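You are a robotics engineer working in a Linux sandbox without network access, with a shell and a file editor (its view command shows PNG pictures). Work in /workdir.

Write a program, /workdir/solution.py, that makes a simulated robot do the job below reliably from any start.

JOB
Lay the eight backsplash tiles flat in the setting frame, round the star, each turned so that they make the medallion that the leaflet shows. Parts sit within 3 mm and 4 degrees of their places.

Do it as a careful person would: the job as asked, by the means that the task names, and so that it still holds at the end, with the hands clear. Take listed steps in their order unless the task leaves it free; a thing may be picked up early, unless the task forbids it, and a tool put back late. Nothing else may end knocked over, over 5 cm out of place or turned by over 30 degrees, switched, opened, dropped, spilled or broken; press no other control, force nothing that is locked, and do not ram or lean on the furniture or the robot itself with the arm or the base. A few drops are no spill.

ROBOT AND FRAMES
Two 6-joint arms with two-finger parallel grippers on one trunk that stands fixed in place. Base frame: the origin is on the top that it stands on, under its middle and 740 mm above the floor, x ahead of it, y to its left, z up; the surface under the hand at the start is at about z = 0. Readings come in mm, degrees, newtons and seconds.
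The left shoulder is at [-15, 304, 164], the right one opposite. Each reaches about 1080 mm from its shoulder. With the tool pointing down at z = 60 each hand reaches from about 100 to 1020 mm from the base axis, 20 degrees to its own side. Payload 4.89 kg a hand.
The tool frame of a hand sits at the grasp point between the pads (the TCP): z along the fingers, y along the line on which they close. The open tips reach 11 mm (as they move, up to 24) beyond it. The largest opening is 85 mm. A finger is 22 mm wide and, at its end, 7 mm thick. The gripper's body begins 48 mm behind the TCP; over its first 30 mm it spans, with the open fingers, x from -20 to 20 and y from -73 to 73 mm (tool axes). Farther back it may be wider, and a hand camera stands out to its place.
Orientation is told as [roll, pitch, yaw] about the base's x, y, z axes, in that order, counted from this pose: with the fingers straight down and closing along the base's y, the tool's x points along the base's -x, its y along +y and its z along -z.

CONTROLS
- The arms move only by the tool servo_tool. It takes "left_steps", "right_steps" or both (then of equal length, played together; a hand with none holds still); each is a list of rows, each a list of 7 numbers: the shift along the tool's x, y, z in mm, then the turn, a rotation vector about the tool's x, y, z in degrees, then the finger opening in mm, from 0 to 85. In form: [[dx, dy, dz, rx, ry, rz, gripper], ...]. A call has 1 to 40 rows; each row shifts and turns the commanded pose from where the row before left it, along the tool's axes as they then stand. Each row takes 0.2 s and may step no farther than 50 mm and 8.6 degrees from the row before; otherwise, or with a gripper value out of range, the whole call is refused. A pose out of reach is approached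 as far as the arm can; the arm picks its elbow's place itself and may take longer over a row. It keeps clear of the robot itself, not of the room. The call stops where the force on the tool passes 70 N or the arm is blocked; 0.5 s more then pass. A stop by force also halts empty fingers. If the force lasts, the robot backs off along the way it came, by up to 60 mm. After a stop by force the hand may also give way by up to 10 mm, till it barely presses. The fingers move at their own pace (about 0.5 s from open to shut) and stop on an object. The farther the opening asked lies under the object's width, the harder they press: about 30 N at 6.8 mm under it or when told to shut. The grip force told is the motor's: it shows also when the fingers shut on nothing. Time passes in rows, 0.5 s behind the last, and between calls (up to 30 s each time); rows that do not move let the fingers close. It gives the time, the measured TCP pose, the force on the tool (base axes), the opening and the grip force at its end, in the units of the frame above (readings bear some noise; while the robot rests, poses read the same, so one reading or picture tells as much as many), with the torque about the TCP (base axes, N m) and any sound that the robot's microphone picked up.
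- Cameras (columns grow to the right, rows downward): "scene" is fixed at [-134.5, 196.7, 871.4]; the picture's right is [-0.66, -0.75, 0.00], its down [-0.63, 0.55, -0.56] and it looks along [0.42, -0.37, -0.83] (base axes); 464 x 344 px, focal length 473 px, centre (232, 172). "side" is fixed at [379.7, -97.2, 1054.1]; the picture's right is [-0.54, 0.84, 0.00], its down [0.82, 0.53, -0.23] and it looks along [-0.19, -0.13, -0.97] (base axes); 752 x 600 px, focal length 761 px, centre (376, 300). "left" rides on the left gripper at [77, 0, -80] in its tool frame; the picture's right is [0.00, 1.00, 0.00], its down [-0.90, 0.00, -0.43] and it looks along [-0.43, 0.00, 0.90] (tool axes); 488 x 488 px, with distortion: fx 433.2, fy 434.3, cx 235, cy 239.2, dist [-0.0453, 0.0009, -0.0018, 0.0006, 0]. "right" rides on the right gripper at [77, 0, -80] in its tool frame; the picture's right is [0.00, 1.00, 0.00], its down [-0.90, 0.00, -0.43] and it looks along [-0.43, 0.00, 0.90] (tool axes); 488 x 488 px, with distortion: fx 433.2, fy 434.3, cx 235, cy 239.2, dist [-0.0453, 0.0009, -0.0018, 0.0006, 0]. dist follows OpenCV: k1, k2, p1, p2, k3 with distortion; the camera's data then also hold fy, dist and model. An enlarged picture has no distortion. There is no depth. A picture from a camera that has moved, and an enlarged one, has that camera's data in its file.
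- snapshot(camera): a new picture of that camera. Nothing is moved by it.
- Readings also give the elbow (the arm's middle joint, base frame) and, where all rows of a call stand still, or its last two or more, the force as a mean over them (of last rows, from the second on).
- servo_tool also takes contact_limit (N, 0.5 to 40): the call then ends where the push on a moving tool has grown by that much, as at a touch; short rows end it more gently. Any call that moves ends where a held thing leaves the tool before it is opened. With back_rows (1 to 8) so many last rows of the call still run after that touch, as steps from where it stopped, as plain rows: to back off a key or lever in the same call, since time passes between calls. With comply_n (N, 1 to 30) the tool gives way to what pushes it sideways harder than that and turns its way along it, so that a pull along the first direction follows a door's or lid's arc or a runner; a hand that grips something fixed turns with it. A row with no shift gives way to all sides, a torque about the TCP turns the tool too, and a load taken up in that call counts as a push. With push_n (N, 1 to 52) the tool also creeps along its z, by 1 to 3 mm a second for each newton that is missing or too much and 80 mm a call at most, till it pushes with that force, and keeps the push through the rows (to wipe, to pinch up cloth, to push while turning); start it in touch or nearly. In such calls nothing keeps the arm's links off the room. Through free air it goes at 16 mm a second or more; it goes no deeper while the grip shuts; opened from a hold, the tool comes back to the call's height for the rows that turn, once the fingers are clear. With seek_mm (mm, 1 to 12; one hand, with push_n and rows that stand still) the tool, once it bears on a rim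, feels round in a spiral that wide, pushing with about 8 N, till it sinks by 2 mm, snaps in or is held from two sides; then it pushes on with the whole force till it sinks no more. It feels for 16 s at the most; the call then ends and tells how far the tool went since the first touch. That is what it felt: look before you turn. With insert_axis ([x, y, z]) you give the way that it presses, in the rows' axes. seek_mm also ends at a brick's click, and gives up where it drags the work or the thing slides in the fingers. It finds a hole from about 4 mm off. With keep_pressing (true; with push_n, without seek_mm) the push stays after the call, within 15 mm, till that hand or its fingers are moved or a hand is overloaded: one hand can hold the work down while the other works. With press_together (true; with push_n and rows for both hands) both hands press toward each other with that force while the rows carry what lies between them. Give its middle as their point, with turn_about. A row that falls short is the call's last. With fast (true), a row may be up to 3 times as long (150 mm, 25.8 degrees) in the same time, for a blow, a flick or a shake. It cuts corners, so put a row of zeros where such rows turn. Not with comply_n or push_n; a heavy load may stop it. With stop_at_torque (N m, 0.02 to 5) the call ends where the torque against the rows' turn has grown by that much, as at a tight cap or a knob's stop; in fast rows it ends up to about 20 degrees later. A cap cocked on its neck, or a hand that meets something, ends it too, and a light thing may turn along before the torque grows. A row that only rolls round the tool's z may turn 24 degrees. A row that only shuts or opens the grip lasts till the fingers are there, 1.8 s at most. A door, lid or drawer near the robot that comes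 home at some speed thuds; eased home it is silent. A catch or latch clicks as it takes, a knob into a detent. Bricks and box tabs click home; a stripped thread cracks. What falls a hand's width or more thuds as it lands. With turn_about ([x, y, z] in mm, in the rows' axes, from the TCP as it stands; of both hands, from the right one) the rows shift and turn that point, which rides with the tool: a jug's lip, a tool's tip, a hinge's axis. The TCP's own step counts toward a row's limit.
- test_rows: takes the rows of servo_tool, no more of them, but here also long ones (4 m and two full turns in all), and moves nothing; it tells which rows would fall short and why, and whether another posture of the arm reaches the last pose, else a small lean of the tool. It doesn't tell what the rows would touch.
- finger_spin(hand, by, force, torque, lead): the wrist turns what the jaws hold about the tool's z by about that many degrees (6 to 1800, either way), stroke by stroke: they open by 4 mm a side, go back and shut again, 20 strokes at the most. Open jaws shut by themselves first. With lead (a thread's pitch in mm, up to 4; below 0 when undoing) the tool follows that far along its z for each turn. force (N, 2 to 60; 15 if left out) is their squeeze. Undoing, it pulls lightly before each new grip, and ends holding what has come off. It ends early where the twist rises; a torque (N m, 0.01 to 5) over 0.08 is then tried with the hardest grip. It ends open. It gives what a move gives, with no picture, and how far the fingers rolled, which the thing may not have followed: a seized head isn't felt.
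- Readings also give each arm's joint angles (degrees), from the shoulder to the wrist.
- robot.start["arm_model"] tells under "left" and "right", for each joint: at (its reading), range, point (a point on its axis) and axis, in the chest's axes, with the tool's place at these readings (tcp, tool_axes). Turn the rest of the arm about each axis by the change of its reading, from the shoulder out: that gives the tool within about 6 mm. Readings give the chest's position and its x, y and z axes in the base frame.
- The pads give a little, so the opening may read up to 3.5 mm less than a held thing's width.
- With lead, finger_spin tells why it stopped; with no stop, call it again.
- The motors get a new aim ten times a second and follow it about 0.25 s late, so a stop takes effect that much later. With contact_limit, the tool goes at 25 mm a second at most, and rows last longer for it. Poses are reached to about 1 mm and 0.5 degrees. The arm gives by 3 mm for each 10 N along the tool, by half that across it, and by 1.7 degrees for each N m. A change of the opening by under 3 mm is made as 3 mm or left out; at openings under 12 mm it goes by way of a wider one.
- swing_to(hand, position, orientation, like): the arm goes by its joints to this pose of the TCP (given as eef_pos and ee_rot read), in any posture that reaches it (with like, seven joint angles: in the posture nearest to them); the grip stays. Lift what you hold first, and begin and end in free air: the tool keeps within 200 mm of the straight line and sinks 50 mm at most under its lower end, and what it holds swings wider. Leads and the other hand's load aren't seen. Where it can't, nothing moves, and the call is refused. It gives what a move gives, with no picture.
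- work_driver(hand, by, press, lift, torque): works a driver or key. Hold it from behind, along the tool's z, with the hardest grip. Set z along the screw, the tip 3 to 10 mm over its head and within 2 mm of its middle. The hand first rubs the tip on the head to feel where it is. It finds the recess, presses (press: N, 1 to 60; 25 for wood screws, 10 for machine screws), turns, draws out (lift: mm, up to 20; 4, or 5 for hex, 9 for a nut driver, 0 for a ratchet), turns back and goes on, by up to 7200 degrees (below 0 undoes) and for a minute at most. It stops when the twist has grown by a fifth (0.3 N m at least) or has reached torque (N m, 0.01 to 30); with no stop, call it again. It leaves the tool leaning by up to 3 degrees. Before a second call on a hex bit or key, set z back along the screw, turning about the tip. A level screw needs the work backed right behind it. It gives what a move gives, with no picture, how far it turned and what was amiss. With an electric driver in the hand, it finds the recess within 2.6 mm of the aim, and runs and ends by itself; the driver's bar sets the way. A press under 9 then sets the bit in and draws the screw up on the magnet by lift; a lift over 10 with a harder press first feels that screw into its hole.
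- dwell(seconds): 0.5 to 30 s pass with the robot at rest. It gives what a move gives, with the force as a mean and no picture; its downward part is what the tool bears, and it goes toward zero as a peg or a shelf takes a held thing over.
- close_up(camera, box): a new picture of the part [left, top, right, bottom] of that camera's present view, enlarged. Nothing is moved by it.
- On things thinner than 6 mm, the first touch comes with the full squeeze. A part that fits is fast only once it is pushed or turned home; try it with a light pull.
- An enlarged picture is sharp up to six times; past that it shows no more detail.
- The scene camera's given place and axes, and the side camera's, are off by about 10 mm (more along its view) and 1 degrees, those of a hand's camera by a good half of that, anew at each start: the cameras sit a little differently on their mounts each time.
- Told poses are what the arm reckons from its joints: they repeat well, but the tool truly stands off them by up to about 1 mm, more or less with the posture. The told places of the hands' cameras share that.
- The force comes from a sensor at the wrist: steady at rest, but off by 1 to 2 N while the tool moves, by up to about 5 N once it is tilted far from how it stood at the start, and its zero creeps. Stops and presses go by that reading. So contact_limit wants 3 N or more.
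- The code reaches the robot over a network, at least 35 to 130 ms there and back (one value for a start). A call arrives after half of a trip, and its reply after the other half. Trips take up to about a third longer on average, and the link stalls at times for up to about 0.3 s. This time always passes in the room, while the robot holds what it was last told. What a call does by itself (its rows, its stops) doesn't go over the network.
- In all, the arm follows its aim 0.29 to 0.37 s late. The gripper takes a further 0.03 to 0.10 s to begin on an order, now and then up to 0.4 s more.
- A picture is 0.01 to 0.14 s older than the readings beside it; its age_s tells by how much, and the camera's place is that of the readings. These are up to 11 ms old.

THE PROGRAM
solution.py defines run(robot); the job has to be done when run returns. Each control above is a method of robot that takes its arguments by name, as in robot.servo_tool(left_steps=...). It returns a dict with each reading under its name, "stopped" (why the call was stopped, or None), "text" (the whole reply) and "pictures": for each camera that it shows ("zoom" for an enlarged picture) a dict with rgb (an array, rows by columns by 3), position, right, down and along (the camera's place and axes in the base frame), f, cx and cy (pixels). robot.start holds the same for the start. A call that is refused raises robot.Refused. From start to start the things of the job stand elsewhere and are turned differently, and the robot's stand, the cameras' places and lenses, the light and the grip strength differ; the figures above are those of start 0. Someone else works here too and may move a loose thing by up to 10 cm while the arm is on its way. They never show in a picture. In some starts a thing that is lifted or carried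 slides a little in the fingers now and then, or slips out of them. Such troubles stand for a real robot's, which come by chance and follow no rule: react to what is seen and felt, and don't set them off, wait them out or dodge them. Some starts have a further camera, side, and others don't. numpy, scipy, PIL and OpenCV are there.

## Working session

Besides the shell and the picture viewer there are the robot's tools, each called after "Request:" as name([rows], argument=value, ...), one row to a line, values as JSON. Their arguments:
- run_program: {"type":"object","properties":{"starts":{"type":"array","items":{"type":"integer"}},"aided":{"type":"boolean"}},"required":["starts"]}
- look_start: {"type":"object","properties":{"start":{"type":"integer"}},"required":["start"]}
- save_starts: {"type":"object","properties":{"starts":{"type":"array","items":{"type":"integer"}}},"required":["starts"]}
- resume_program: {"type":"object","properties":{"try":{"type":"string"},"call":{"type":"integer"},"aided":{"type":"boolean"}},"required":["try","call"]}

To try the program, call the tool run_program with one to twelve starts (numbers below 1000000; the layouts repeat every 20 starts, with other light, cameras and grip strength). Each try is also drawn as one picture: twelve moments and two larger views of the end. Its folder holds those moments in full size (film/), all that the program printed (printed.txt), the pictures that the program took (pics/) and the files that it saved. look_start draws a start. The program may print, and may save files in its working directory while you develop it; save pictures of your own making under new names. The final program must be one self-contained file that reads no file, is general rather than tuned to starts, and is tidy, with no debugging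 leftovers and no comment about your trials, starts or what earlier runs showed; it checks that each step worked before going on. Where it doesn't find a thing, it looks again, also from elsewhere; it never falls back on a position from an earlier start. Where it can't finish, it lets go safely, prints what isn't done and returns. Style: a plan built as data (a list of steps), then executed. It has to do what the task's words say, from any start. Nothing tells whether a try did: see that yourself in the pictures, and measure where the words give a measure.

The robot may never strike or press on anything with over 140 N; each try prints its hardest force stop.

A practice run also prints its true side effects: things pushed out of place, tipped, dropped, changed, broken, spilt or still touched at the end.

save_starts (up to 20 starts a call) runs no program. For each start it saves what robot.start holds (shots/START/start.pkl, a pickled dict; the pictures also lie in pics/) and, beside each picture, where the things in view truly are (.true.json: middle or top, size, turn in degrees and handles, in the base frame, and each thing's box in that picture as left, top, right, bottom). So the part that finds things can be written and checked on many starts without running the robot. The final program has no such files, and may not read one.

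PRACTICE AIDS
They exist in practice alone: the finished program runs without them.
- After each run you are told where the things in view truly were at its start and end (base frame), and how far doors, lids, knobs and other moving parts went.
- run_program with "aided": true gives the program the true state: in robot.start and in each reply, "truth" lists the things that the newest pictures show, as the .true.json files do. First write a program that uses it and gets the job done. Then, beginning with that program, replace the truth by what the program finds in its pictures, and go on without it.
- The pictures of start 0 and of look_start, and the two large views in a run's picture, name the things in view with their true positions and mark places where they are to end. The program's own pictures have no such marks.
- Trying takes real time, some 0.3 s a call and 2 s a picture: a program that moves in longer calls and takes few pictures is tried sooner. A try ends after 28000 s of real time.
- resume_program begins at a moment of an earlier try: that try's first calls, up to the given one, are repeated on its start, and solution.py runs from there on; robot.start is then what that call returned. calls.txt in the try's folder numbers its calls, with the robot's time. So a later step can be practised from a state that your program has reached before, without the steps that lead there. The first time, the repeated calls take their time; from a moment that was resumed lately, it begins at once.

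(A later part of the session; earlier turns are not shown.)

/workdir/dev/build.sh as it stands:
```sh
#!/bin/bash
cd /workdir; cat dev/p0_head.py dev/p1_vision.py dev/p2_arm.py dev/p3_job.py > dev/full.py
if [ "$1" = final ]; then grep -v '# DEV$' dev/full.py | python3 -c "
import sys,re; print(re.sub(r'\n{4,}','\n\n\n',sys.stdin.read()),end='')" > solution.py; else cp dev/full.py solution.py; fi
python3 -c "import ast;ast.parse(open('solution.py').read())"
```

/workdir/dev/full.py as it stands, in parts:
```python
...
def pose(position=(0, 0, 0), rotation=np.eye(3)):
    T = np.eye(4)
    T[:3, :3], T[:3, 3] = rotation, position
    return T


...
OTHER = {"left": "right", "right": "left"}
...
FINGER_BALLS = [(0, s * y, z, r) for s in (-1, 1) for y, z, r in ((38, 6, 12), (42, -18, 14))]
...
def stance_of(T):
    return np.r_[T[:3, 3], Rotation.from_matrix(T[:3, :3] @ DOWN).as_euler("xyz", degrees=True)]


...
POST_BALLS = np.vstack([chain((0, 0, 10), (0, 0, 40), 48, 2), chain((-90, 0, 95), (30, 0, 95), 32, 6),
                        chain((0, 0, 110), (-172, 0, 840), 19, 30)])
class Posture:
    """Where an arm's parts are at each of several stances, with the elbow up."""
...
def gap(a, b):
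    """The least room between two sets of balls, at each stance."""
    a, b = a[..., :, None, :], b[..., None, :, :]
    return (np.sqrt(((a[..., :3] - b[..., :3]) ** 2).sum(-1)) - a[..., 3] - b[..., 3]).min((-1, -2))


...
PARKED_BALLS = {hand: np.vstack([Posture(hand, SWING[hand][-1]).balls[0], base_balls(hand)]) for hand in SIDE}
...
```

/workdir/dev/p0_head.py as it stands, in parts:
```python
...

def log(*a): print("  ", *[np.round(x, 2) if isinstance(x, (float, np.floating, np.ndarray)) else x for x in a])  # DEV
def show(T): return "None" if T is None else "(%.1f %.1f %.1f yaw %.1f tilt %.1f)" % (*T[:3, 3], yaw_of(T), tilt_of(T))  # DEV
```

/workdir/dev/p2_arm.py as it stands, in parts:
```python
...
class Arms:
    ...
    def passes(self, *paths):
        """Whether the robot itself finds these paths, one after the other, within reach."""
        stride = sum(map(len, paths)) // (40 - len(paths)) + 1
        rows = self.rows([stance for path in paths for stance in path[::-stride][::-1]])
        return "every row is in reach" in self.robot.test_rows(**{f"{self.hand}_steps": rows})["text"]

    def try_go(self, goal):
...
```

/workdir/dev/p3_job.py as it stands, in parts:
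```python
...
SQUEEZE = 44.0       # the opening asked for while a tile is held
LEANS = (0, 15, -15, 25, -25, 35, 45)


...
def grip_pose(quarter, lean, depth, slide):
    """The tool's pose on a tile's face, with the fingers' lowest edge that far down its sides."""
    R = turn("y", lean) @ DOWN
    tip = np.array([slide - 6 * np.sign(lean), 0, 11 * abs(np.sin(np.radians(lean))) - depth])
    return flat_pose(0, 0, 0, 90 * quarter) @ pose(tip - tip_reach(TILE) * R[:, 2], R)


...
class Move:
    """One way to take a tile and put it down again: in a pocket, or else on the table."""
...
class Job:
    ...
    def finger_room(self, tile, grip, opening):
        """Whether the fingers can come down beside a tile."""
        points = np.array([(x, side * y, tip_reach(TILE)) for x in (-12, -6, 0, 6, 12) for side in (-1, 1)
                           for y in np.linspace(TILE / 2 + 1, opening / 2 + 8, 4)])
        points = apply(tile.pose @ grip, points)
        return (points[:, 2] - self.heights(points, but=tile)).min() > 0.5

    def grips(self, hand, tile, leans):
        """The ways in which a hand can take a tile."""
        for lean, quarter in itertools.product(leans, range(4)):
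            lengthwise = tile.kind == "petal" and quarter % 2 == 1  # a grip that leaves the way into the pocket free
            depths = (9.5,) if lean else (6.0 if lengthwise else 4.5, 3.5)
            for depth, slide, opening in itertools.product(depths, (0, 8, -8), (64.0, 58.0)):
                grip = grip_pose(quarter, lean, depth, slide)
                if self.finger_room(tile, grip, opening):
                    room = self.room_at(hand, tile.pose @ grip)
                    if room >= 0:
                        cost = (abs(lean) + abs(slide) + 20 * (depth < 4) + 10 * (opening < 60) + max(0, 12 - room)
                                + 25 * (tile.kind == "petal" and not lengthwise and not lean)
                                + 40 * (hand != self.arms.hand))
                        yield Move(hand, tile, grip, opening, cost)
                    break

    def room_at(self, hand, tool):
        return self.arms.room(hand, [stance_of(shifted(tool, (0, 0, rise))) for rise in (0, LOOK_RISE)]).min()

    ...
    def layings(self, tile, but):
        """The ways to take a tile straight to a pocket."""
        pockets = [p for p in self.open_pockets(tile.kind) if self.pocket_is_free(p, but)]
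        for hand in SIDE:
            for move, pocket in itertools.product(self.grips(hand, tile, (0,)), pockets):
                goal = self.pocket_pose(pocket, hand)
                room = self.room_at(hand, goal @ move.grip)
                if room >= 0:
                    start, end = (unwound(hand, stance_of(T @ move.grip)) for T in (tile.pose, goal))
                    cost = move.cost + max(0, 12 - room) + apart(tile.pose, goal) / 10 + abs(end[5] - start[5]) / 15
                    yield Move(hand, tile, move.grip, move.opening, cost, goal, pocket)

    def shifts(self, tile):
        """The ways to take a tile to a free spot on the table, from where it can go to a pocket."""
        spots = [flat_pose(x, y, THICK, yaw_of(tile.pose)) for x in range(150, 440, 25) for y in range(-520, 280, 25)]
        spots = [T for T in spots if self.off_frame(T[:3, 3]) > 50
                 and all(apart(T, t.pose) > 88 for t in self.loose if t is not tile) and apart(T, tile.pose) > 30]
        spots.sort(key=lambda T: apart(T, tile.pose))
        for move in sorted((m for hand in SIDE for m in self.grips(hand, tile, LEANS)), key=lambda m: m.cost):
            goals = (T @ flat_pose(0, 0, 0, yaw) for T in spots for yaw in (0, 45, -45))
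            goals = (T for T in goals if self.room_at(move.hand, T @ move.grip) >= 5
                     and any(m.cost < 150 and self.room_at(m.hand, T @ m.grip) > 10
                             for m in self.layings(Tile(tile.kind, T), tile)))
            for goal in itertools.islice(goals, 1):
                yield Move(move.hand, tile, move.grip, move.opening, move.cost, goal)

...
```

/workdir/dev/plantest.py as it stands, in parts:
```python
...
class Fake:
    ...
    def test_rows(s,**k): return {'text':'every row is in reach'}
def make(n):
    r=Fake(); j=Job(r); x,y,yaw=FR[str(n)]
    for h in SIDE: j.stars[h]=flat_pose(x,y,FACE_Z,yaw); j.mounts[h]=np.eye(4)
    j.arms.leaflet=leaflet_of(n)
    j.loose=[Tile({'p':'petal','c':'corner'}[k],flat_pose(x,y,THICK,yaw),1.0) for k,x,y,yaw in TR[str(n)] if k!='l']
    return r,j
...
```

Request:
run_program(starts=[1,2,18])

```text
start 1: the program ran to its end; ended at 329 s after 215 calls; force stops 0; side effects: none; picture: runs/008_start1/film.png
truly, at the start (base frame, mm): petal tile middle [125.0, -112.0, 6.0], turned 120.0 degrees; petal tile middle [101.0, -256.0, 6.0], turned 103.0 degrees; petal tile middle [147.0, 4.0, 6.0], turned -74.0 degrees; petal tile middle [378.0, -341.0, 6.0], turned 167.0 degrees; corner tile middle [267.0, -519.0, 6.0], turned 54.0 degrees; corner tile middle [227.0, 96.0, 6.0], turned 32.0 degrees; corner tile middle [324.0, 68.0, 6.0], turned 103.0 degrees; corner tile middle [357.0, -421.0, 6.0], turned 76.0 degrees; leaflet middle [588.0, -125.0, 133.0], turned -83.0 degrees
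truly, at the end (base frame, mm): petal tile middle [238.0, -150.0, 21.0], turned 90.0 degrees; petal tile middle [296.0, -92.0, 21.0], turned 0.0 degrees; petal tile middle [352.0, -151.0, 21.0], turned -90.0 degrees; petal tile middle [295.0, -206.0, 21.0], turned -180.0 degrees; corner tile middle [352.0, -207.0, 21.0], turned 179.0 degrees; corner tile middle [239.0, -93.0, 21.0], turned 0.0 degrees; corner tile middle [352.0, -94.0, 21.0], turned -90.0 degrees; corner tile middle [238.0, -207.0, 21.0], turned 91.0 degrees; leaflet middle [588.0, -125.0, 133.0], turned -83.0 degrees
rue (0.4 0.5 -1.2 yaw 0.6 tilt 1.1)
   MOVE left corner (323.1 67.8 12.0 yaw 102.5 tilt 0.0) tool [ 323.1    67.85   28.5     0.      0.   -167.55] 64.0 to ('corner', 3) (351.2 -93.2 27.0 yaw -90.2 tilt 0.0) 27.51 t 232.8
   measure corner (323.3 68.3 11.7 yaw 102.6 tilt 0.7) 0.97
   seen corner (323.4 68.4 12.0 yaw 102.4 tilt 0.0) 0.95
   measure corner (323.4 68.6 43.5 yaw 102.3 tilt 0.1) 1.0
   held change (0.7 -0.0 -1.3 yaw 0.1 tilt 0.0) 52.0
   measure corner (349.7 -91.7 45.4 yaw -90.1 tilt 0.3) 1.0
   held change (-1.2 -1.1 -0.3 yaw 0.0 tilt 0.0) 52.0
   measure corner (351.3 -93.7 30.1 yaw -90.2 tilt 0.2) 1.0
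   held change (0.3 -0.2 0.5 yaw -0.1 tilt 0.0) 52.0
   down (0.5 0.2 3.1 yaw -0.0 tilt 0.2) True
   measure corner (351.9 -93.5 26.2 yaw -90.3 tilt 0.8) 0.99
   CHECK ('corner', 3) True (0.2 0.8 -0.8 yaw -0.1 tilt 0.8)
   MOVE left corner (265.8 -519.3 12.0 yaw 54.1 tilt 0.0) tool [ 267.47 -517.01   26.18    0.    -25.   -125.89] 64.0 to None (325.0 -520.0 12.0 yaw 99.1 tilt 0.0) 25 t 260.0
   measure corner (265.8 -519.3 11.3 yaw 54.1 tilt 0.1) 0.91
   seen corner (266.2 -518.8 12.0 yaw 54.2 tilt 0.0) 0.91
   measure corner (265.2 -519.1 45.2 yaw 53.7 tilt 0.1) 0.98
   held change (-1.2 0.7 0.2 yaw -0.2 tilt 0.0) 52.0
   measure corner (324.5 -518.9 45.1 yaw 99.4 tilt 0.6) 1.0
   held change (1.3 -0.1 0.2 yaw 0.2 tilt 0.0) 52.0
   measure corner (325.5 -520.2 11.9 yaw 98.9 tilt 0.4) 1.0
   held change (-0.2 -0.2 -0.3 yaw -0.1 tilt 0.0) 52.0
   down (-0.2 -0.5 0.0 yaw -0.3 tilt 0.3) True
   measure corner (325.6 -520.6 11.2 yaw 98.7 tilt 0.3) 0.99
   CHECK None False (0.0 -0.5 0.0 yaw -0.3 tilt 0.0)
   MOVE right corner (325.5 -519.9 12.0 yaw 98.8 tilt 0.0) tool [ 325.52 -519.89   28.5     0.      0.     98.82] 64.0 to ('corner', 2) (351.2 -207.0 27.0 yaw 179.7 tilt 0.0) 76.79 t 302.0
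   measure corner (325.7 -520.0 12.1 yaw 98.8 tilt 0.1) 0.99
   seen corner (325.7 -520.0 12.0 yaw 98.8 tilt 0.0) 1.0
   measure corner (326.0 -519.8 44.4 yaw 98.7 tilt 0.1) 1.0
   held change (-0.2 0.2 -0.7 yaw 0.1 tilt 0.0) 52.0
   measure corner (350.0 -206.9 44.6 yaw 179.9 tilt 0.5) 0.99
   held change (0.1 -0.1 0.2 yaw -0.0 tilt 0.0) 52.0
   measure corner (351.8 -206.7 31.0 yaw 179.4 tilt 0.1) 0.98
   held change (-0.0 -0.3 0.5 yaw 0.1 tilt 0.0) 52.0
   down (-0.6 -0.3 4.0 yaw -0.3 tilt 0.3) True
   measure corner (351.8 -206.7 26.9 yaw 178.9 tilt 0.4) 1.0
   CHECK ('corner', 2) True (-0.5 -0.3 -0.1 yaw -0.9 tilt 0.4)
All eight tiles lie in their pockets.

start 2: the program ran to its end; ended at 303 s after 217 calls; force stops 0; side effects: none; picture: runs/008_start2/film.png
truly, at the start (base frame, mm): petal tile middle [163.0, -177.0, 6.0], turned 154.0 degrees; petal tile middle [385.0, -242.0, 6.0], turned 123.0 degrees; petal tile middle [402.0, 217.0, 6.0], turned 130.0 degrees; petal tile middle [202.0, -424.0, 6.0], turned -143.0 degrees; corner tile middle [257.0, -307.0, 6.0], turned -7.0 degrees; corner tile middle [165.0, 104.0, 6.0], turned -41.0 degrees; corner tile middle [374.0, 325.0, 6.0], turned -83.0 degrees; corner tile middle [368.0, -415.0, 6.0], turned 176.0 degrees; leaflet middle [589.0, -104.0, 133.0], turned -93.0 degrees
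truly, at the end (base frame, mm): petal tile middle [294.0, -107.0, 21.0], turned -180.0 degrees; petal tile middle [238.0, -50.0, 21.0], turned 90.0 degrees; petal tile middle [296.0, 7.0, 21.0], turned 0.0 degrees; petal tile middle [351.0, -50.0, 21.0], turned -91.0 degrees; corner tile middle [238.0, -107.0, 21.0], turned 90.0 degrees; corner tile middle [237.0, 6.0, 21.0], turned 0.0 degrees; corner tile middle [351.0, 7.0, 21.0], turned -90.0 degrees; corner tile middle [353.0, -106.0, 21.0], turned -180.0 degrees
 0.3 0.2 yaw 0.0 tilt 0.2)
   MOVE left corner (255.7 -309.0 12.0 yaw -6.9 tilt 0.0) tool [ 255.7  -308.95   28.5     0.      0.     -6.93] 64.0 to ('corner', 1) (238.2 -107.8 27.0 yaw 90.4 tilt 0.0) 26.68 t 234.3
   measure corner (255.6 -307.5 11.9 yaw -6.3 tilt 0.6) 0.99
   seen corner (255.5 -307.5 12.0 yaw -6.2 tilt 0.0) 1.0
   measure corner (255.2 -307.2 45.3 yaw -6.2 tilt 0.5) 1.0
   held change (-0.6 0.2 -0.2 yaw -0.4 tilt 0.0) 52.1
   measure corner (238.1 -107.5 45.5 yaw 89.8 tilt 0.5) 1.0
   held change (0.5 0.4 0.5 yaw 0.1 tilt 0.0) 52.1
   measure corner (238.0 -108.3 31.0 yaw 90.5 tilt 0.5) 1.0
   held change (-0.3 0.1 0.0 yaw 0.2 tilt 0.0) 52.1
   down (-0.5 0.2 4.0 yaw 0.2 tilt 0.3) True
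   measure corner (237.9 -107.6 27.1 yaw 90.5 tilt 1.1) 0.99
   CHECK ('corner', 1) True (0.2 0.3 0.1 yaw 0.1 tilt 1.1)
   MOVE left corner (368.3 -417.9 12.0 yaw 175.7 tilt 0.0) tool [ 368.27 -417.87   28.5     0.      0.    175.67] 64.0 to ('corner', 2) (351.4 -107.1 27.0 yaw -179.6 tilt 0.0) 31.44 t 254.3
   measure corner (366.1 -415.8 10.9 yaw 176.3 tilt 1.7) 0.99
   seen corner (366.6 -415.9 12.0 yaw 176.8 tilt 0.0) 0.99
   measure corner (366.7 -416.9 43.7 yaw 176.7 tilt 0.9) 0.99
   held change (0.1 0.1 -0.6 yaw -0.1 tilt 0.0) 52.1
   measure corner (351.2 -107.5 45.8 yaw -179.7 tilt 1.4) 1.0
   held change (0.0 0.4 -0.0 yaw 0.1 tilt 0.0) 52.1
   measure corner (352.2 -107.4 30.3 yaw -179.2 tilt 0.8) 0.99
   held change (-0.1 -0.1 -0.1 yaw 0.0 tilt 0.0) 52.1
   down (-0.8 0.3 3.3 yaw 0.4 tilt 0.1) True
   measure corner (351.9 -106.8 26.4 yaw -180.0 tilt 1.5) 0.99
   CHECK ('corner', 2) True (-0.5 -0.3 -0.6 yaw -0.3 tilt 1.5)
   MOVE left corner (376.5 321.1 12.0 yaw -84.2 tilt 0.0) tool [376.55 321.11  28.5    0.     0.   -84.25] 64.0 to ('corner', 3) (350.7 6.1 27.0 yaw -89.6 tilt 0.0) 31.97 t 279.4
   measure corner (373.5 324.4 12.2 yaw -83.2 tilt 0.9) 0.99
   seen corner (373.5 324.3 12.0 yaw -83.0 tilt 0.0) 0.99
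   measure corner (373.7 324.5 45.1 yaw -82.9 tilt 0.5) 0.99
   held change (0.1 -0.5 0.8 yaw -0.2 tilt 0.0) 52.1
   measure corner (350.4 6.0 46.6 yaw -89.6 tilt 0.8) 1.0
   held change (0.2 0.3 -0.2 yaw 0.0 tilt 0.0) 52.1
   measure corner (350.6 6.0 31.6 yaw -90.1 tilt 0.6) 0.99
   held change (-0.1 -0.3 0.1 yaw -0.0 tilt 0.0) 52.1
   down (0.1 -0.1 4.6 yaw -0.4 tilt 0.4) True
   measure corner (350.9 6.1 26.9 yaw -89.7 tilt 1.2) 1.0
   CHECK ('corner', 3) True (0.0 0.2 -0.1 yaw -0.1 tilt 1.2)
All eight tiles lie in their pockets.

start 18: the program ran to its end; ended at 182 s after 121 calls; force stops 0; side effects: none; picture: runs/008_start18/film.png
truly, at the start (base frame, mm): petal tile middle [89.0, -25.0, 6.0], turned -93.0 degrees; petal tile middle [118.0, -121.0, 6.0], turned 111.0 degrees; petal tile middle [350.0, 250.0, 6.0], turned -103.0 degrees; petal tile middle [92.0, -306.0, 6.0], turned 44.0 degrees; corner tile middle [276.0, -302.0, 6.0], turned 6.0 degrees; corner tile middle [410.0, 61.0, 6.0], turned 64.0 degrees; corner tile middle [193.0, 44.0, 6.0], turned 159.0 degrees; corner tile middle [298.0, -526.0, 6.0], turned -130.0 degrees; leaflet middle [553.0, -240.0, 133.0], turned -74.0 degrees
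truly, at the end (base frame, mm): petal tile middle [295.0, -94.0, 21.0], turned 0.0 degrees; petal tile middle [239.0, -150.0, 21.0], turned 90.0 degrees; petal tile middle [352.0, -151.0, 21.0], turned -90.0 degrees; petal tile middle [92.0, -306.0, 6.0], turned 44.0 degrees; corner tile middle [276.0, -302.0, 6.0], turned 6.0 degrees; corner tile middle [410.0, 61.0, 6.0], turned 64.0 degrees; corner tile middle [193.0, 44.0, 6.0], turned 159.0 degrees; corner tile middle [298.0, -526.0, 6.0], turned -130.0 degrees; leaflet middle [553.0, -240.0, 133.0], turned -74.0 degrees
2 tilt 0.0) 40.89 t 67.8
   measure petal (349.6 250.3 11.1 yaw -102.8 tilt 0.4) 1.0
   seen petal (350.1 250.2 12.0 yaw -103.0 tilt 0.0) 1.0
   measure petal (349.7 249.9 43.7 yaw -103.2 tilt 0.3) 1.0
   held change (-0.1 -0.4 -0.6 yaw -0.4 tilt 0.0) 52.0
   measure petal (350.5 -150.3 46.3 yaw -90.5 tilt 0.7) 1.0
   held change (-0.2 0.3 0.3 yaw 0.1 tilt 0.0) 52.0
   measure petal (352.3 -151.0 27.1 yaw -90.0 tilt 0.4) 1.0
   held change (0.7 0.3 -0.1 yaw 0.0 tilt 0.0) 52.0
   down (0.8 0.6 0.1 yaw 0.2 tilt 0.1) True
   measure petal (352.3 -151.0 26.8 yaw -89.9 tilt 0.3) 1.0
   CHECK ('petal', 3) True (0.7 0.5 -0.2 yaw 0.3 tilt 0.3)
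   calibrated left 6 [ 1.77 -2.97 -1.13] [0.1  1.08 0.29] (297.0 -149.7 27.0 yaw -0.4 tilt 0.0) 0.41
   refused left [  98.89 -299.45   25.13    0.     45.     44.02] True True
   MOVE left petal (89.1 -24.7 12.0 yaw -93.6 tilt 0.0) tool [ 88.57 -24.68  25.63   0.   -15.   176.45] 64.0 to None (150.0 130.0 12.0 yaw -93.6 tilt 0.0) 15 t 131.4
   measure petal (90.3 -25.4 11.7 yaw -93.6 tilt 0.4) 1.0
   seen petal (90.5 -25.4 12.0 yaw -93.8 tilt 0.0) 1.0
   measure petal (89.6 -25.7 44.6 yaw -94.0 tilt 0.3) 1.0
   held change (-0.2 -0.7 -0.8 yaw -0.1 tilt 0.0) 52.0
   measure petal (150.1 130.2 44.8 yaw -93.3 tilt 0.4) 1.0
   held change (-0.0 0.1 0.3 yaw 0.1 tilt 0.0) 52.0
   measure petal (151.6 129.9 11.4 yaw -93.5 tilt 0.4) 1.0
   held change (0.3 0.7 0.5 yaw -0.5 tilt 0.0) 52.0
   down (0.1 2.4 0.0 yaw -0.4 tilt 0.1) True
   measure petal (152.2 129.7 11.4 yaw -93.4 tilt 0.5) 1.0
   CHECK None False (0.2 2.7 0.0 yaw -0.2 tilt 0.0)
   MOVE left petal (152.7 129.6 12.0 yaw -93.7 tilt 0.0) tool [152.68 129.65  27.     0.     0.    -3.72] 64.0 to ('petal', 0) (297.4 -93.1 27.0 yaw -0.4 tilt 0.0) 32.79 t 155.5
   measure petal (152.5 129.4 11.3 yaw -93.4 tilt 0.4) 1.0
   seen petal (152.0 129.4 12.0 yaw -93.4 tilt 0.0) 1.0
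   measure petal (151.9 129.9 45.0 yaw -93.4 tilt 0.2) 1.0
   held change (0.2 0.1 -0.7 yaw -0.0 tilt 0.0) 52.0
   measure petal (298.0 -95.1 43.9 yaw -0.3 tilt 0.6) 1.0
   held change (1.1 -0.8 0.0 yaw 0.0 tilt 0.0) 52.0
   measure petal (296.9 -93.1 27.0 yaw -0.3 tilt 0.1) 1.0
   held change (-0.2 0.1 0.0 yaw 0.0 tilt 0.0) 52.0
   down (-0.5 0.0 0.0 yaw 0.1 tilt 0.3) True
   measure petal (297.0 -93.2 26.3 yaw -0.3 tilt 0.1) 1.0
   CHECK ('petal', 0) True (-0.4 -0.1 -0.7 yaw 0.1 tilt 0.1)
   refused left [  98.89 -299.45   25.13    0.     45.     44.02] True True
Not finished: no way to take a petal tile.
```

View /workdir/runs/008_start18/film.png

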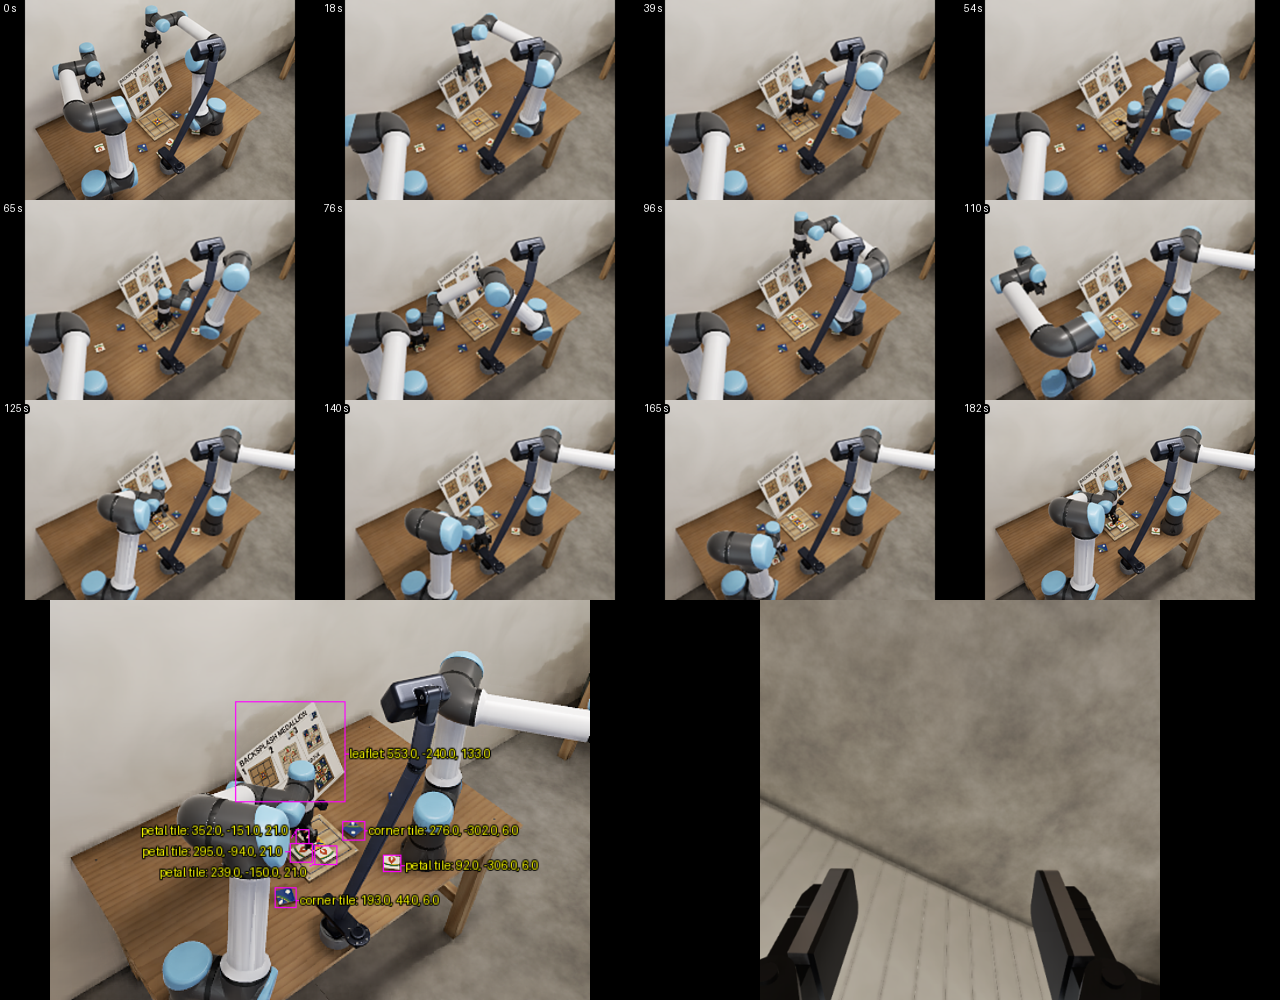

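```bash
cd /workdir; tail -8 runs/008_start18/calls.txt | cut -c1-400; cat > /tmp/g.py <<'E'
import sys; sys.path.insert(0,'/workdir/dev')
from plantest import *
r,j=make(18)
t=[t for t in j.loose if abs(t.pose[0,3]-92)<1][0]
for hand in ['left']:
  for lean in (0,10,-10,20,-20,30,-30,40,-40,45):
    for q in range(4):
      for slide in (0,16,-16):
        st=stance_of(t.pose@grip_pose(q,lean,9.5 if lean else 6,slide))
        p=Posture(hand,st)
        g=gap(p.balls,PARKED_BALLS[OTHER[hand]])[0]
        if g>10: print(lean,q,slide,st.round(), 'other %.0f post %.0f own %.0f floor %.0f'%(g,gap(p.balls,POST_BALLS)[0],gap(p.hand,p.upper_arm)[0],(p.hand[..., 2] - p.hand[..., 3])[:, len(FINGER_BALLS):].min()),p.in_reach,p.twist.round())
E
python3 /tmp/g.py
```

```text
114 175.8 s servo_tool
115 175.9 s snapshot
116 177.1 s servo_tool
117 179.0 s servo_tool
118 179.1 s snapshot
119 179.3 s test_rows
120 181.0 s servo_tool
121 181.9 s servo_tool
0 1 16 [  81. -294.   27.    0.    0.  134.] other 10 post 54 own 294 floor 47 [ True] [148.]
0 2 0 [  92. -306.   27.    0.    0. -136.] other 17 post 48 own 294 floor 47 [ True] [59.]
0 2 -16 [ 104. -295.   27.    0.    0. -136.] other 31 post 55 own 294 floor 47 [ True] [60.]
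0 3 -16 [  81. -294.   27.    0.    0.  -46.] other 10 post 54 own 294 floor 47 [ True] [-32.]
-10 2 0 [  90. -308.   25.   -0.  -10. -136.] other 14 post 61 own 295 floor 44 [ True] [62.]
-10 2 -16 [ 102. -297.   25.   -0.  -10. -136.] other 30 post 68 own 295 floor 44 [ True] [63.]
20 1 16 [  80. -294.   26.    0.   20.  134.] other 12 post 64 own 294 floor 43 [ True] [146.]
-20 2 0 [  93. -305.   26.    0.  -20. -136.] other 17 post 74 own 295 floor 43 [ True] [64.]
-20 2 -16 [ 104. -294.   26.    0.  -20. -136.] other 32 post 81 own 294 floor 43 [ True] [65.]
-20 3 -16 [  80. -294.   26.    0.  -20.  -46.] other 12 post 64 own 294 floor 43 [ True] [-34.]
30 0 16 [ 107. -292.   26.    0.   30.   44.] other 23 post 91 own 291 floor 41 [ True] [-113.]
30 1 16 [  78. -291.   26.    0.   30.  134.] other 14 post 44 own 291 floor 41 [ True] [146.]
-30 2 0 [  95. -303.   26.    0.  -30. -136.] other 19 post 84 own 293 floor 34 [ True] [66.]
-30 2 -16 [ 107. -292.   26.    0.  -30. -136.] other 35 post 91 own 291 floor 34 [ True] [67.]
-30 3 -16 [  78. -291.   26.    0.  -30.  -46.] other 14 post 44 own 291 floor 34 [ True] [-34.]
40 0 0 [  97. -301.   26.    0.   40.   44.] other 21 post 91 own 289 floor 36 [ True] [-113.]
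40 0 16 [ 109. -290.   26.    0.   40.   44.] other 37 post 99 own 287 floor 36 [ True] [-111.]
40 1 16 [  76. -289.   26.    0.   40.  134.] other 15 post 28 own 288 floor 36 [ True] [147.]
-40 2 0 [  97. -301.   26.   -0.  -40. -136.] other 21 post 91 own 289 floor 12 [ True] [67.]
-40 2 -16 [ 109. -290.   26.   -0.  -40. -136.] other 37 post 99 own 287 floor 12 [ True] [69.]
-40 3 -16 [  76. -289.   26.   -0.  -40.  -46.] other 15 post 28 own 288 floor 12 [ True] [-33.]
45 0 0 [  98. -300.   25.   -0.   45.   44.] other 22 post 95 own 288 floor 33 [ True] [-113.]
45 0 16 [ 110. -289.   25.   -0.   45.   44.] other 38 post 103 own 285 floor 33 [ True] [-111.]
45 1 16 [  75. -288.   25.    0.   45.  134.] other 16 post 11 own 285 floor 33 [ True] [148.]
```

```bash
cd /workdir; python3 - <<'E'
p='dev/p0_head.py'; s=open(p).read()
s=s.replace('''def log(*a): print("  ", *[np.round(x, 2) if isinstance(x, (float, np.floating, np.ndarray)) else x for x in a])  # DEV''',
'''def log(*a): print(*[np.round(x, 2) if isinstance(x, (float, np.floating, np.ndarray)) else x for x in a], file=open("log.txt", "a"))  # DEV''')
open(p,'w').write(s)
p='dev/p2_arm.py'; s=open(p).read()
s=s.replace('''        return "every row is in reach" in self.robot.test_rows(**{f"{self.hand}_steps": rows})["text"]
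''','''        verdict = self.robot.test_rows(**{f"{self.hand}_steps": rows})["text"]
        if "every row is in reach" not in verdict: log("TEST", len(rows), verdict[:500])  # DEV
        return "every row is in reach" in verdict
''')
open(p,'w').write(s)
p='dev/p3_job.py'; s=open(p).read()
old=s[s.index("    def grips(self, hand, tile, leans):"):s.index("    def room_at(")]
new='''    def grips(self, hand, tile, leans=(0,), slides=(0, 8, -8)):
        """The ways in which a hand can take a tile."""
        for lean, quarter, slide in itertools.product(leans, range(4), slides):
            lengthwise = tile.kind == "petal" and quarter % 2 == 1  # a grip that leaves the way into the pocket free
            depths = (9.5,) if lean else (6.0 if lengthwise else 4.5, 3.5)
            for depth, opening in itertools.product(depths, (64.0, 58.0)):
                grip = grip_pose(quarter, lean, depth, slide)
                if self.finger_room(tile, grip, opening):
                    room = self.room_at(hand, tile.pose @ grip)
                    if room >= 0:
                        cost = (abs(lean) + abs(slide) + 20 * (depth < 4) + 10 * (opening < 60) + 3 * max(0, 12 - room)
                                + 25 * (tile.kind == "petal" and not lengthwise and not lean)
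                                + 40 * (hand != self.arms.hand))
                        yield Move(hand, tile, grip, opening, cost)
                    break

'''
s=s.replace(old,new)
s=s.replace("self.grips(hand, tile, (0,))","self.grips(hand, tile)")
s=s.replace("self.grips(hand, tile, LEANS)","self.grips(hand, tile, LEANS, SLIDES)")
s=s.replace("LEANS = (0, 15, -15, 25, -25, 35, 45)","LEANS = (0, 15, -15, 25, -25, 35, 45)\nSLIDES = (0, 10, -10, 20, -20)")
open(p,'w').write(s)
E
dev/build.sh; python3 dev/plantest.py 18 2 15
```

```text
18 2s Rp(118,-121)>1c14 Rp(350,250)>3c41 Rp(89,-25)>2c71 Lp(92,-306)>0c137 Lc(276,-302)>1c16 Lc(193,44)>0c25 Lc(410,61)>3c27 Rc(298,-526)>2c84
2 2s Rp(385,-242)>2c20 Rp(163,-177)>1c27 Rp(402,217)>0c32 Lp(202,-424)>3c136 Lc(165,104)>0c15 Lc(257,-307)>1c27 Lc(368,-415)>2c31 Lc(374,325)>3c32
15 3s Rp(403,-348)>3c26 Rp(309,182)>0c30 Rp(105,179)>1c42 Rp(188,-470)lean35>T(225,-445)c57 Lp(225,-445)>2c90 Lc(265,-349)>2c19 Lc(248,1)>3c20 Lc(91,-263)>1c24 Lc(362,50)>0c31
```

Request:
run_program(starts=[18,3,4,5,6,7])

```text
start 18: the program ran to its end; ended at 313 s after 204 calls; force stops 0; side effects: none; picture: runs/009_start18/film.png
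truly, at the start (base frame, mm): petal tile middle [89.0, -25.0, 6.0], turned -93.0 degrees; petal tile middle [118.0, -121.0, 6.0], turned 111.0 degrees; petal tile middle [350.0, 250.0, 6.0], turned -103.0 degrees; petal tile middle [92.0, -306.0, 6.0], turned 44.0 degrees; corner tile middle [276.0, -302.0, 6.0], turned 6.0 degrees; corner tile middle [410.0, 61.0, 6.0], turned 64.0 degrees; corner tile middle [193.0, 44.0, 6.0], turned 159.0 degrees; corner tile middle [298.0, -526.0, 6.0], turned -130.0 degrees; leaflet middle [553.0, -240.0, 133.0], turned -74.0 degrees
truly, at the end (base frame, mm): petal tile middle [296.0, -206.0, 21.0], turned 180.0 degrees; petal tile middle [239.0, -151.0, 21.0], turned 90.0 degrees; petal tile middle [351.0, -150.0, 21.0], turned -90.0 degrees; petal tile middle [295.0, -94.0, 21.0], turned -1.0 degrees; corner tile middle [238.0, -207.0, 21.0], turned 90.0 degrees; corner tile middle [352.0, -94.0, 21.0], turned -90.0 degrees; corner tile middle [238.0, -94.0, 21.0], turned 0.0 degrees; corner tile middle [352.0, -206.0, 21.0], turned 180.0 degrees; leaflet middle [553.0, -240.0, 133.0], turned -74.0 degrees
All eight tiles lie in their pockets.

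start 3: the program ran to its end; ended at 281 s after 197 calls; force stops 0; side effects: none; picture: runs/009_start3/film.png
truly, at the start (base frame, mm): petal tile middle [277.0, 56.0, 6.0], turned 50.0 degrees; petal tile middle [378.0, -294.0, 6.0], turned -22.0 degrees; petal tile middle [114.0, -84.0, 6.0], turned 108.0 degrees; petal tile middle [109.0, -236.0, 6.0], turned 31.0 degrees; corner tile middle [243.0, -311.0, 6.0], turned 154.0 degrees; corner tile middle [332.0, 223.0, 6.0], turned -151.0 degrees; corner tile middle [132.0, 32.0, 6.0], turned -14.0 degrees; corner tile middle [394.0, -401.0, 6.0], turned -21.0 degrees; leaflet middle [581.0, -158.0, 133.0], turned -85.0 degrees
truly, at the end (base frame, mm): petal tile middle [295.0, -93.0, 21.0], turned 0.0 degrees; petal tile middle [352.0, -150.0, 21.0], turned -90.0 degrees; petal tile middle [238.0, -150.0, 21.0], turned 90.0 degrees; petal tile middle [295.0, -206.0, 21.0], turned 180.0 degrees; corner tile middle [239.0, -206.0, 21.0], turned 90.0 degrees; corner tile middle [351.0, -92.0, 21.0], turned -90.0 degrees; corner tile middle [237.0, -93.0, 21.0], turned 0.0 degrees; corner tile middle [352.0, -206.0, 21.0], turned -180.0 degrees
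stopped in row 14 (left hand): the held thing left the tool; the commanded pose is now the measured one; looking again
All eight tiles lie in their pockets.

start 4: the program ran to its end; ended at 271 s after 183 calls; force stops 0; side effects: none; picture: runs/009_start4/film.png
truly, at the start (base frame, mm): petal tile middle [259.0, 190.0, 6.0], turned 168.0 degrees; petal tile middle [267.0, -455.0, 6.0], turned 91.0 degrees; petal tile middle [282.0, 92.0, 6.0], turned 81.0 degrees; petal tile middle [518.0, -385.0, 6.0], turned -169.0 degrees; corner tile middle [136.0, -238.0, 6.0], turned -70.0 degrees; corner tile middle [143.0, -4.0, 6.0], turned -139.0 degrees; corner tile middle [320.0, 13.0, 6.0], turned -89.0 degrees; corner tile middle [308.0, -341.0, 6.0], turned -145.0 degrees; leaflet middle [598.0, -55.0, 133.0], turned -90.0 degrees
truly, at the end (base frame, mm): petal tile middle [239.0, -151.0, 21.0], turned 90.0 degrees; petal tile middle [351.0, -150.0, 21.0], turned -90.0 degrees; petal tile middle [296.0, -94.0, 21.0], turned 0.0 degrees; petal tile middle [295.0, -206.0, 21.0], turned -180.0 degrees; corner tile middle [239.0, -207.0, 21.0], turned 90.0 degrees; corner tile middle [239.0, -94.0, 21.0], turned 0.0 degrees; corner tile middle [351.0, -94.0, 21.0], turned -90.0 degrees; corner tile middle [352.0, -207.0, 21.0], turned 180.0 degrees
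All eight tiles lie in their pockets.

start 5: the program ran to its end; ended at 305 s after 216 calls; force stops 0; side effects: none; picture: runs/009_start5/film.png
truly, at the start (base frame, mm): petal tile middle [240.0, 107.0, 6.0], turned 136.0 degrees; petal tile middle [185.0, -303.0, 6.0], turned -144.0 degrees; petal tile middle [373.0, 196.0, 6.0], turned 170.0 degrees; petal tile middle [305.0, -391.0, 6.0], turned 60.0 degrees; corner tile middle [331.0, -244.0, 6.0], turned -72.0 degrees; corner tile middle [425.0, 108.0, 6.0], turned -97.0 degrees; corner tile middle [132.0, 193.0, 6.0], turned -54.0 degrees; corner tile middle [142.0, -145.0, 6.0], turned 104.0 degrees; leaflet middle [551.0, -167.0, 133.0], turned -102.0 degrees
truly, at the end (base frame, mm): petal tile middle [239.0, -50.0, 21.0], turned 90.0 degrees; petal tile middle [296.0, -106.0, 21.0], turned 180.0 degrees; petal tile middle [352.0, -51.0, 21.0], turned -90.0 degrees; petal tile middle [294.0, 6.0, 21.0], turned 0.0 degrees; corner tile middle [352.0, -107.0, 21.0], turned -180.0 degrees; corner tile middle [352.0, 8.0, 21.0], turned -90.0 degrees; corner tile middle [237.0, 7.0, 21.0], turned 0.0 degrees; corner tile middle [238.0, -107.0, 21.0], turned 90.0 degrees; leaflet middle [551.0, -167.0, 133.0], turned -102.0 degrees
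stopped in row 5 (left hand): the held thing left the tool; the commanded pose is now the measured one; looking again
stopped in row 5 (left hand): the held thing left the tool; the commanded pose is now the measured one; looking again
All eight tiles lie in their pockets.

start 6: the program ran to its end; ended at 310 s after 229 calls; force stops 0; side effects: none; picture: runs/009_start6/film.png
truly, at the start (base frame, mm): petal tile middle [167.0, 65.0, 6.0], turned 161.0 degrees; petal tile middle [157.0, -168.0, 6.0], turned -101.0 degrees; petal tile middle [416.0, 132.0, 6.0], turned -28.0 degrees; petal tile middle [140.0, -78.0, 6.0], turned -98.0 degrees; corner tile middle [405.0, -184.0, 6.0], turned -71.0 degrees; corner tile middle [304.0, 142.0, 6.0], turned 74.0 degrees; corner tile middle [248.0, 232.0, 6.0], turned -136.0 degrees; corner tile middle [244.0, -298.0, 6.0], turned -93.0 degrees; leaflet middle [591.0, -60.0, 133.0], turned -96.0 degrees
truly, at the end (base frame, mm): petal tile middle [351.0, -49.0, 21.0], turned -90.0 degrees; petal tile middle [295.0, -106.0, 21.0], turned 180.0 degrees; petal tile middle [294.0, 6.0, 21.0], turned 0.0 degrees; petal tile middle [239.0, -51.0, 21.0], turned 90.0 degrees; corner tile middle [351.0, -107.0, 21.0], turned -180.0 degrees; corner tile middle [238.0, 7.0, 21.0], turned 0.0 degrees; corner tile middle [352.0, 7.0, 21.0], turned -90.0 degrees; corner tile middle [238.0, -107.0, 21.0], turned 90.0 degrees
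the tile wouldn't go down true; looking again
the fingers didn't close on the tile; looking again
All eight tiles lie in their pockets.

start 7: the program ran to its end; ended at 342 s after 232 calls; force stops 0; side effects: none; picture: runs/009_start7/film.png
truly, at the start (base frame, mm): petal tile middle [244.0, 147.0, 6.0], turned 143.0 degrees; petal tile middle [27.0, -255.0, 6.0], turned 159.0 degrees; petal tile middle [359.0, 220.0, 6.0], turned -132.0 degrees; petal tile middle [273.0, -396.0, 6.0], turned 4.0 degrees; corner tile middle [176.0, -301.0, 6.0], turned -47.0 degrees; corner tile middle [65.0, 87.0, 6.0], turned 116.0 degrees; corner tile middle [103.0, 233.0, 6.0], turned 137.0 degrees; corner tile middle [328.0, -275.0, 6.0], turned -163.0 degrees; leaflet middle [528.0, -183.0, 133.0], turned -88.0 degrees
truly, at the end (base frame, mm): petal tile middle [245.0, -44.0, 21.0], turned 0.0 degrees; petal tile middle [245.0, -156.0, 21.0], turned 180.0 degrees; petal tile middle [301.0, -100.0, 21.0], turned -90.0 degrees; petal tile middle [187.0, -101.0, 21.0], turned 90.0 degrees; corner tile middle [188.0, -157.0, 21.0], turned 90.0 degrees; corner tile middle [188.0, -43.0, 21.0], turned 0.0 degrees; corner tile middle [302.0, -43.0, 21.0], turned -90.0 degrees; corner tile middle [302.0, -157.0, 21.0], turned -180.0 degrees; leaflet middle [528.0, -183.0, 133.0], turned -88.0 degrees
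stopped in row 8 (right hand): the held thing left the tool; the commanded pose is now the measured one; looking again
the fingers didn't close on the tile; looking again
All eight tiles lie in their pockets.
```

```bash
cd /workdir; for n in 3 5; do echo "== $n"; grep -n -B5 -A9 "^at " runs/009_start$n/log.txt | cut -c1-190; done; grep -h TEST runs/009*/log.txt | cut -c1-500
```

```text
== 3
53-MOVE left petal (109.9 -235.5 12.0 yaw 31.7 tilt 0.0) tool [ 109.89 -235.5    27.      0.      0.    121.69] 64.0 to ('petal', 2) (296.2 -207.1 27.0 yaw -179.5 tilt 0.0) 68.71 t 152.8
54-measure petal (109.9 -235.7 11.4 yaw 31.4 tilt 0.8) 1.0
55-seen petal (110.0 -236.0 12.0 yaw 31.9 tilt 0.0) 0.98
56-measure petal (110.2 -235.4 44.0 yaw 32.0 tilt 0.7) 1.0
57-held change (0.6 0.1 -1.1 yaw 0.3 tilt 0.0) 52.0
58:at [ 1.437e+02 -2.155e+02  6.110e+01  1.000e-01 -2.000e-01 -1.325e+02] 44.4 t 170.8
59-seen petal (135.7 -212.9 12.0 yaw 119.2 tilt 0.0) 0.95
60-seen corner (245.5 -310.4 12.0 yaw 154.3 tilt 0.0) 0.95
61-MOVE left petal (135.7 -212.9 12.0 yaw 119.2 tilt 0.0) tool [ 135.73 -212.92   27.      0.      0.   -150.8 ] 64.0 to ('petal', 2) (296.2 -207.1 27.0 yaw -179.5 tilt 0.0) 20.15 t 174.9
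62-measure petal (135.4 -212.8 11.4 yaw 119.0 tilt 0.3) 1.0
63-seen petal (135.7 -212.6 12.0 yaw 119.2 tilt 0.0) 0.99
64-measure petal (135.3 -214.1 44.1 yaw 119.6 tilt 0.4) 1.0
65-held change (-0.8 1.2 -0.7 yaw 0.6 tilt 0.0) 52.0
66-measure petal (296.0 -207.8 43.9 yaw -179.2 tilt 0.6) 1.0
67-held change (-0.1 1.2 0.1 yaw -0.0 tilt 0.0) 52.0
== 5
45-TEST 22 left hand would fall short: row 10 (row 10: the arm would meet the robot's body; short by 17.0 mm and 0.0 degrees; another posture of the arm reaches the last pose)
46-refused left [ 179.25 -295.06   27.      0.      0.    -54.1 ] True True
47-MOVE left petal (303.9 -389.1 12.0 yaw 60.2 tilt 0.0) tool [ 303.91 -389.14   27.      0.      0.    150.23] 64.0 to ('petal', 2) (295.9 -106.2 27.0 yaw -179.6 tilt 0.0) 76.27 t 128.0
48-measure petal (305.2 -389.6 11.4 yaw 60.4 tilt 0.5) 1.0
49-seen petal (305.5 -389.8 12.0 yaw 60.7 tilt 0.0) 0.99
50:at [ 3.049e+02 -3.897e+02  5.990e+01 -3.000e-01  2.000e-01 -2.093e+02] 44.3 t 141.4
51-seen corner (330.3 -242.4 12.0 yaw -71.4 tilt 0.0) 0.99
52-seen petal (306.6 -386.5 12.0 yaw 58.5 tilt 0.0) 1.0
53-seen petal (184.2 -302.2 12.0 yaw -143.8 tilt 0.0) 1.0
54-MOVE left petal (184.2 -302.2 12.0 yaw -143.8 tilt 0.0) tool [ 184.23 -302.2    27.      0.      0.    -53.8 ] 64.0 to ('petal', 2) (295.9 -106.2 27.0 yaw -179.6 tilt 0.0) 24.94 t 145.2
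55-measure petal (185.8 -302.5 11.2 yaw -143.8 tilt 0.3) 0.99
56-seen petal (185.5 -302.1 12.0 yaw -143.8 tilt 0.0) 0.99
57-measure petal (186.3 -302.1 43.7 yaw -143.4 tilt 0.2) 1.0
58-held change (-0.7 0.8 -1.3 yaw 0.4 tilt 0.0) 52.1
59-measure petal (295.9 -105.8 45.0 yaw -179.6 tilt 0.7) 1.0
--
90-MOVE left corner (424.3 109.6 12.0 yaw -96.7 tilt 0.0) tool [424.31 109.57  28.5    0.     0.   -96.72] 64.0 to ('corner', 3) (351.6 7.5 27.0 yaw -89.6 tilt 0.0) 13.01 t 207.0
91-measure corner (425.9 108.4 11.2 yaw -96.6 tilt 0.7) 0.98
92-seen corner (425.9 108.9 12.0 yaw -96.3 tilt 0.0) 0.98
93-measure corner (425.9 109.3 44.1 yaw -96.1 tilt 0.3) 1.0
94-held change (-0.0 0.1 -0.3 yaw 0.0 tilt 0.0) 52.1
95:at [ 3.509e+02  8.460e+01  6.130e+01  3.000e-01  4.000e-01 -8.980e+01] 44.0 t 219.1
96-seen corner (378.4 97.5 12.0 yaw -91.4 tilt 0.0) 0.99
97-MOVE left corner (378.4 97.5 12.0 yaw -91.4 tilt 0.0) tool [378.41  97.52  28.5    0.     0.   -91.42] 64.0 to ('corner', 3) (351.6 7.5 27.0 yaw -89.6 tilt 0.0) 9.52 t 223.0
98-measure corner (378.7 97.0 11.6 yaw -91.7 tilt 0.8) 0.98
99-seen corner (378.7 97.3 12.0 yaw -91.5 tilt 0.0) 0.97
100-measure corner (378.7 97.4 44.3 yaw -91.4 tilt 0.1) 1.0
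101-held change (-0.2 0.3 -0.5 yaw 0.2 tilt 0.0) 52.1
102-measure corner (351.6 6.5 45.0 yaw -89.7 tilt 0.4) 0.99
103-held change (0.4 -0.2 0.2 yaw -0.0 tilt 0.0) 52.1
104-measure corner (352.4 8.0 30.4 yaw -89.2 tilt 0.2) 1.0
TEST 20 left hand would fall short: row 9, 10, 11 (row 9: the arm would meet the other arm; short by 12.0 mm and 7.0 degrees; another posture of the arm reaches the last pose)
TEST 21 left hand would fall short: row 10 (row 10: the arm would meet the robot's body; short by 17.0 mm and 0.0 degrees; another posture of the arm reaches the last pose)
TEST 21 left hand would fall short: row 10 (row 10: the arm would meet the robot's body; short by 17.0 mm and 0.0 degrees; another posture of the arm reaches the last pose)
TEST 22 left hand would fall short: row 10 (row 10: the arm would meet the robot's body; short by 17.0 mm and 0.0 degrees; another posture of the arm reaches the last pose)
TEST 27 left hand would fall short: row 14 (row 14: the arm would meet the robot's body; short by 15.0 mm and 0.0 degrees; another posture of the arm reaches the last pose)
TEST 29 left hand would fall short: row 5 (row 5: the arm would meet the robot's body; short by 15.0 mm and 0.0 degrees; another posture of the arm reaches the last pose)
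```

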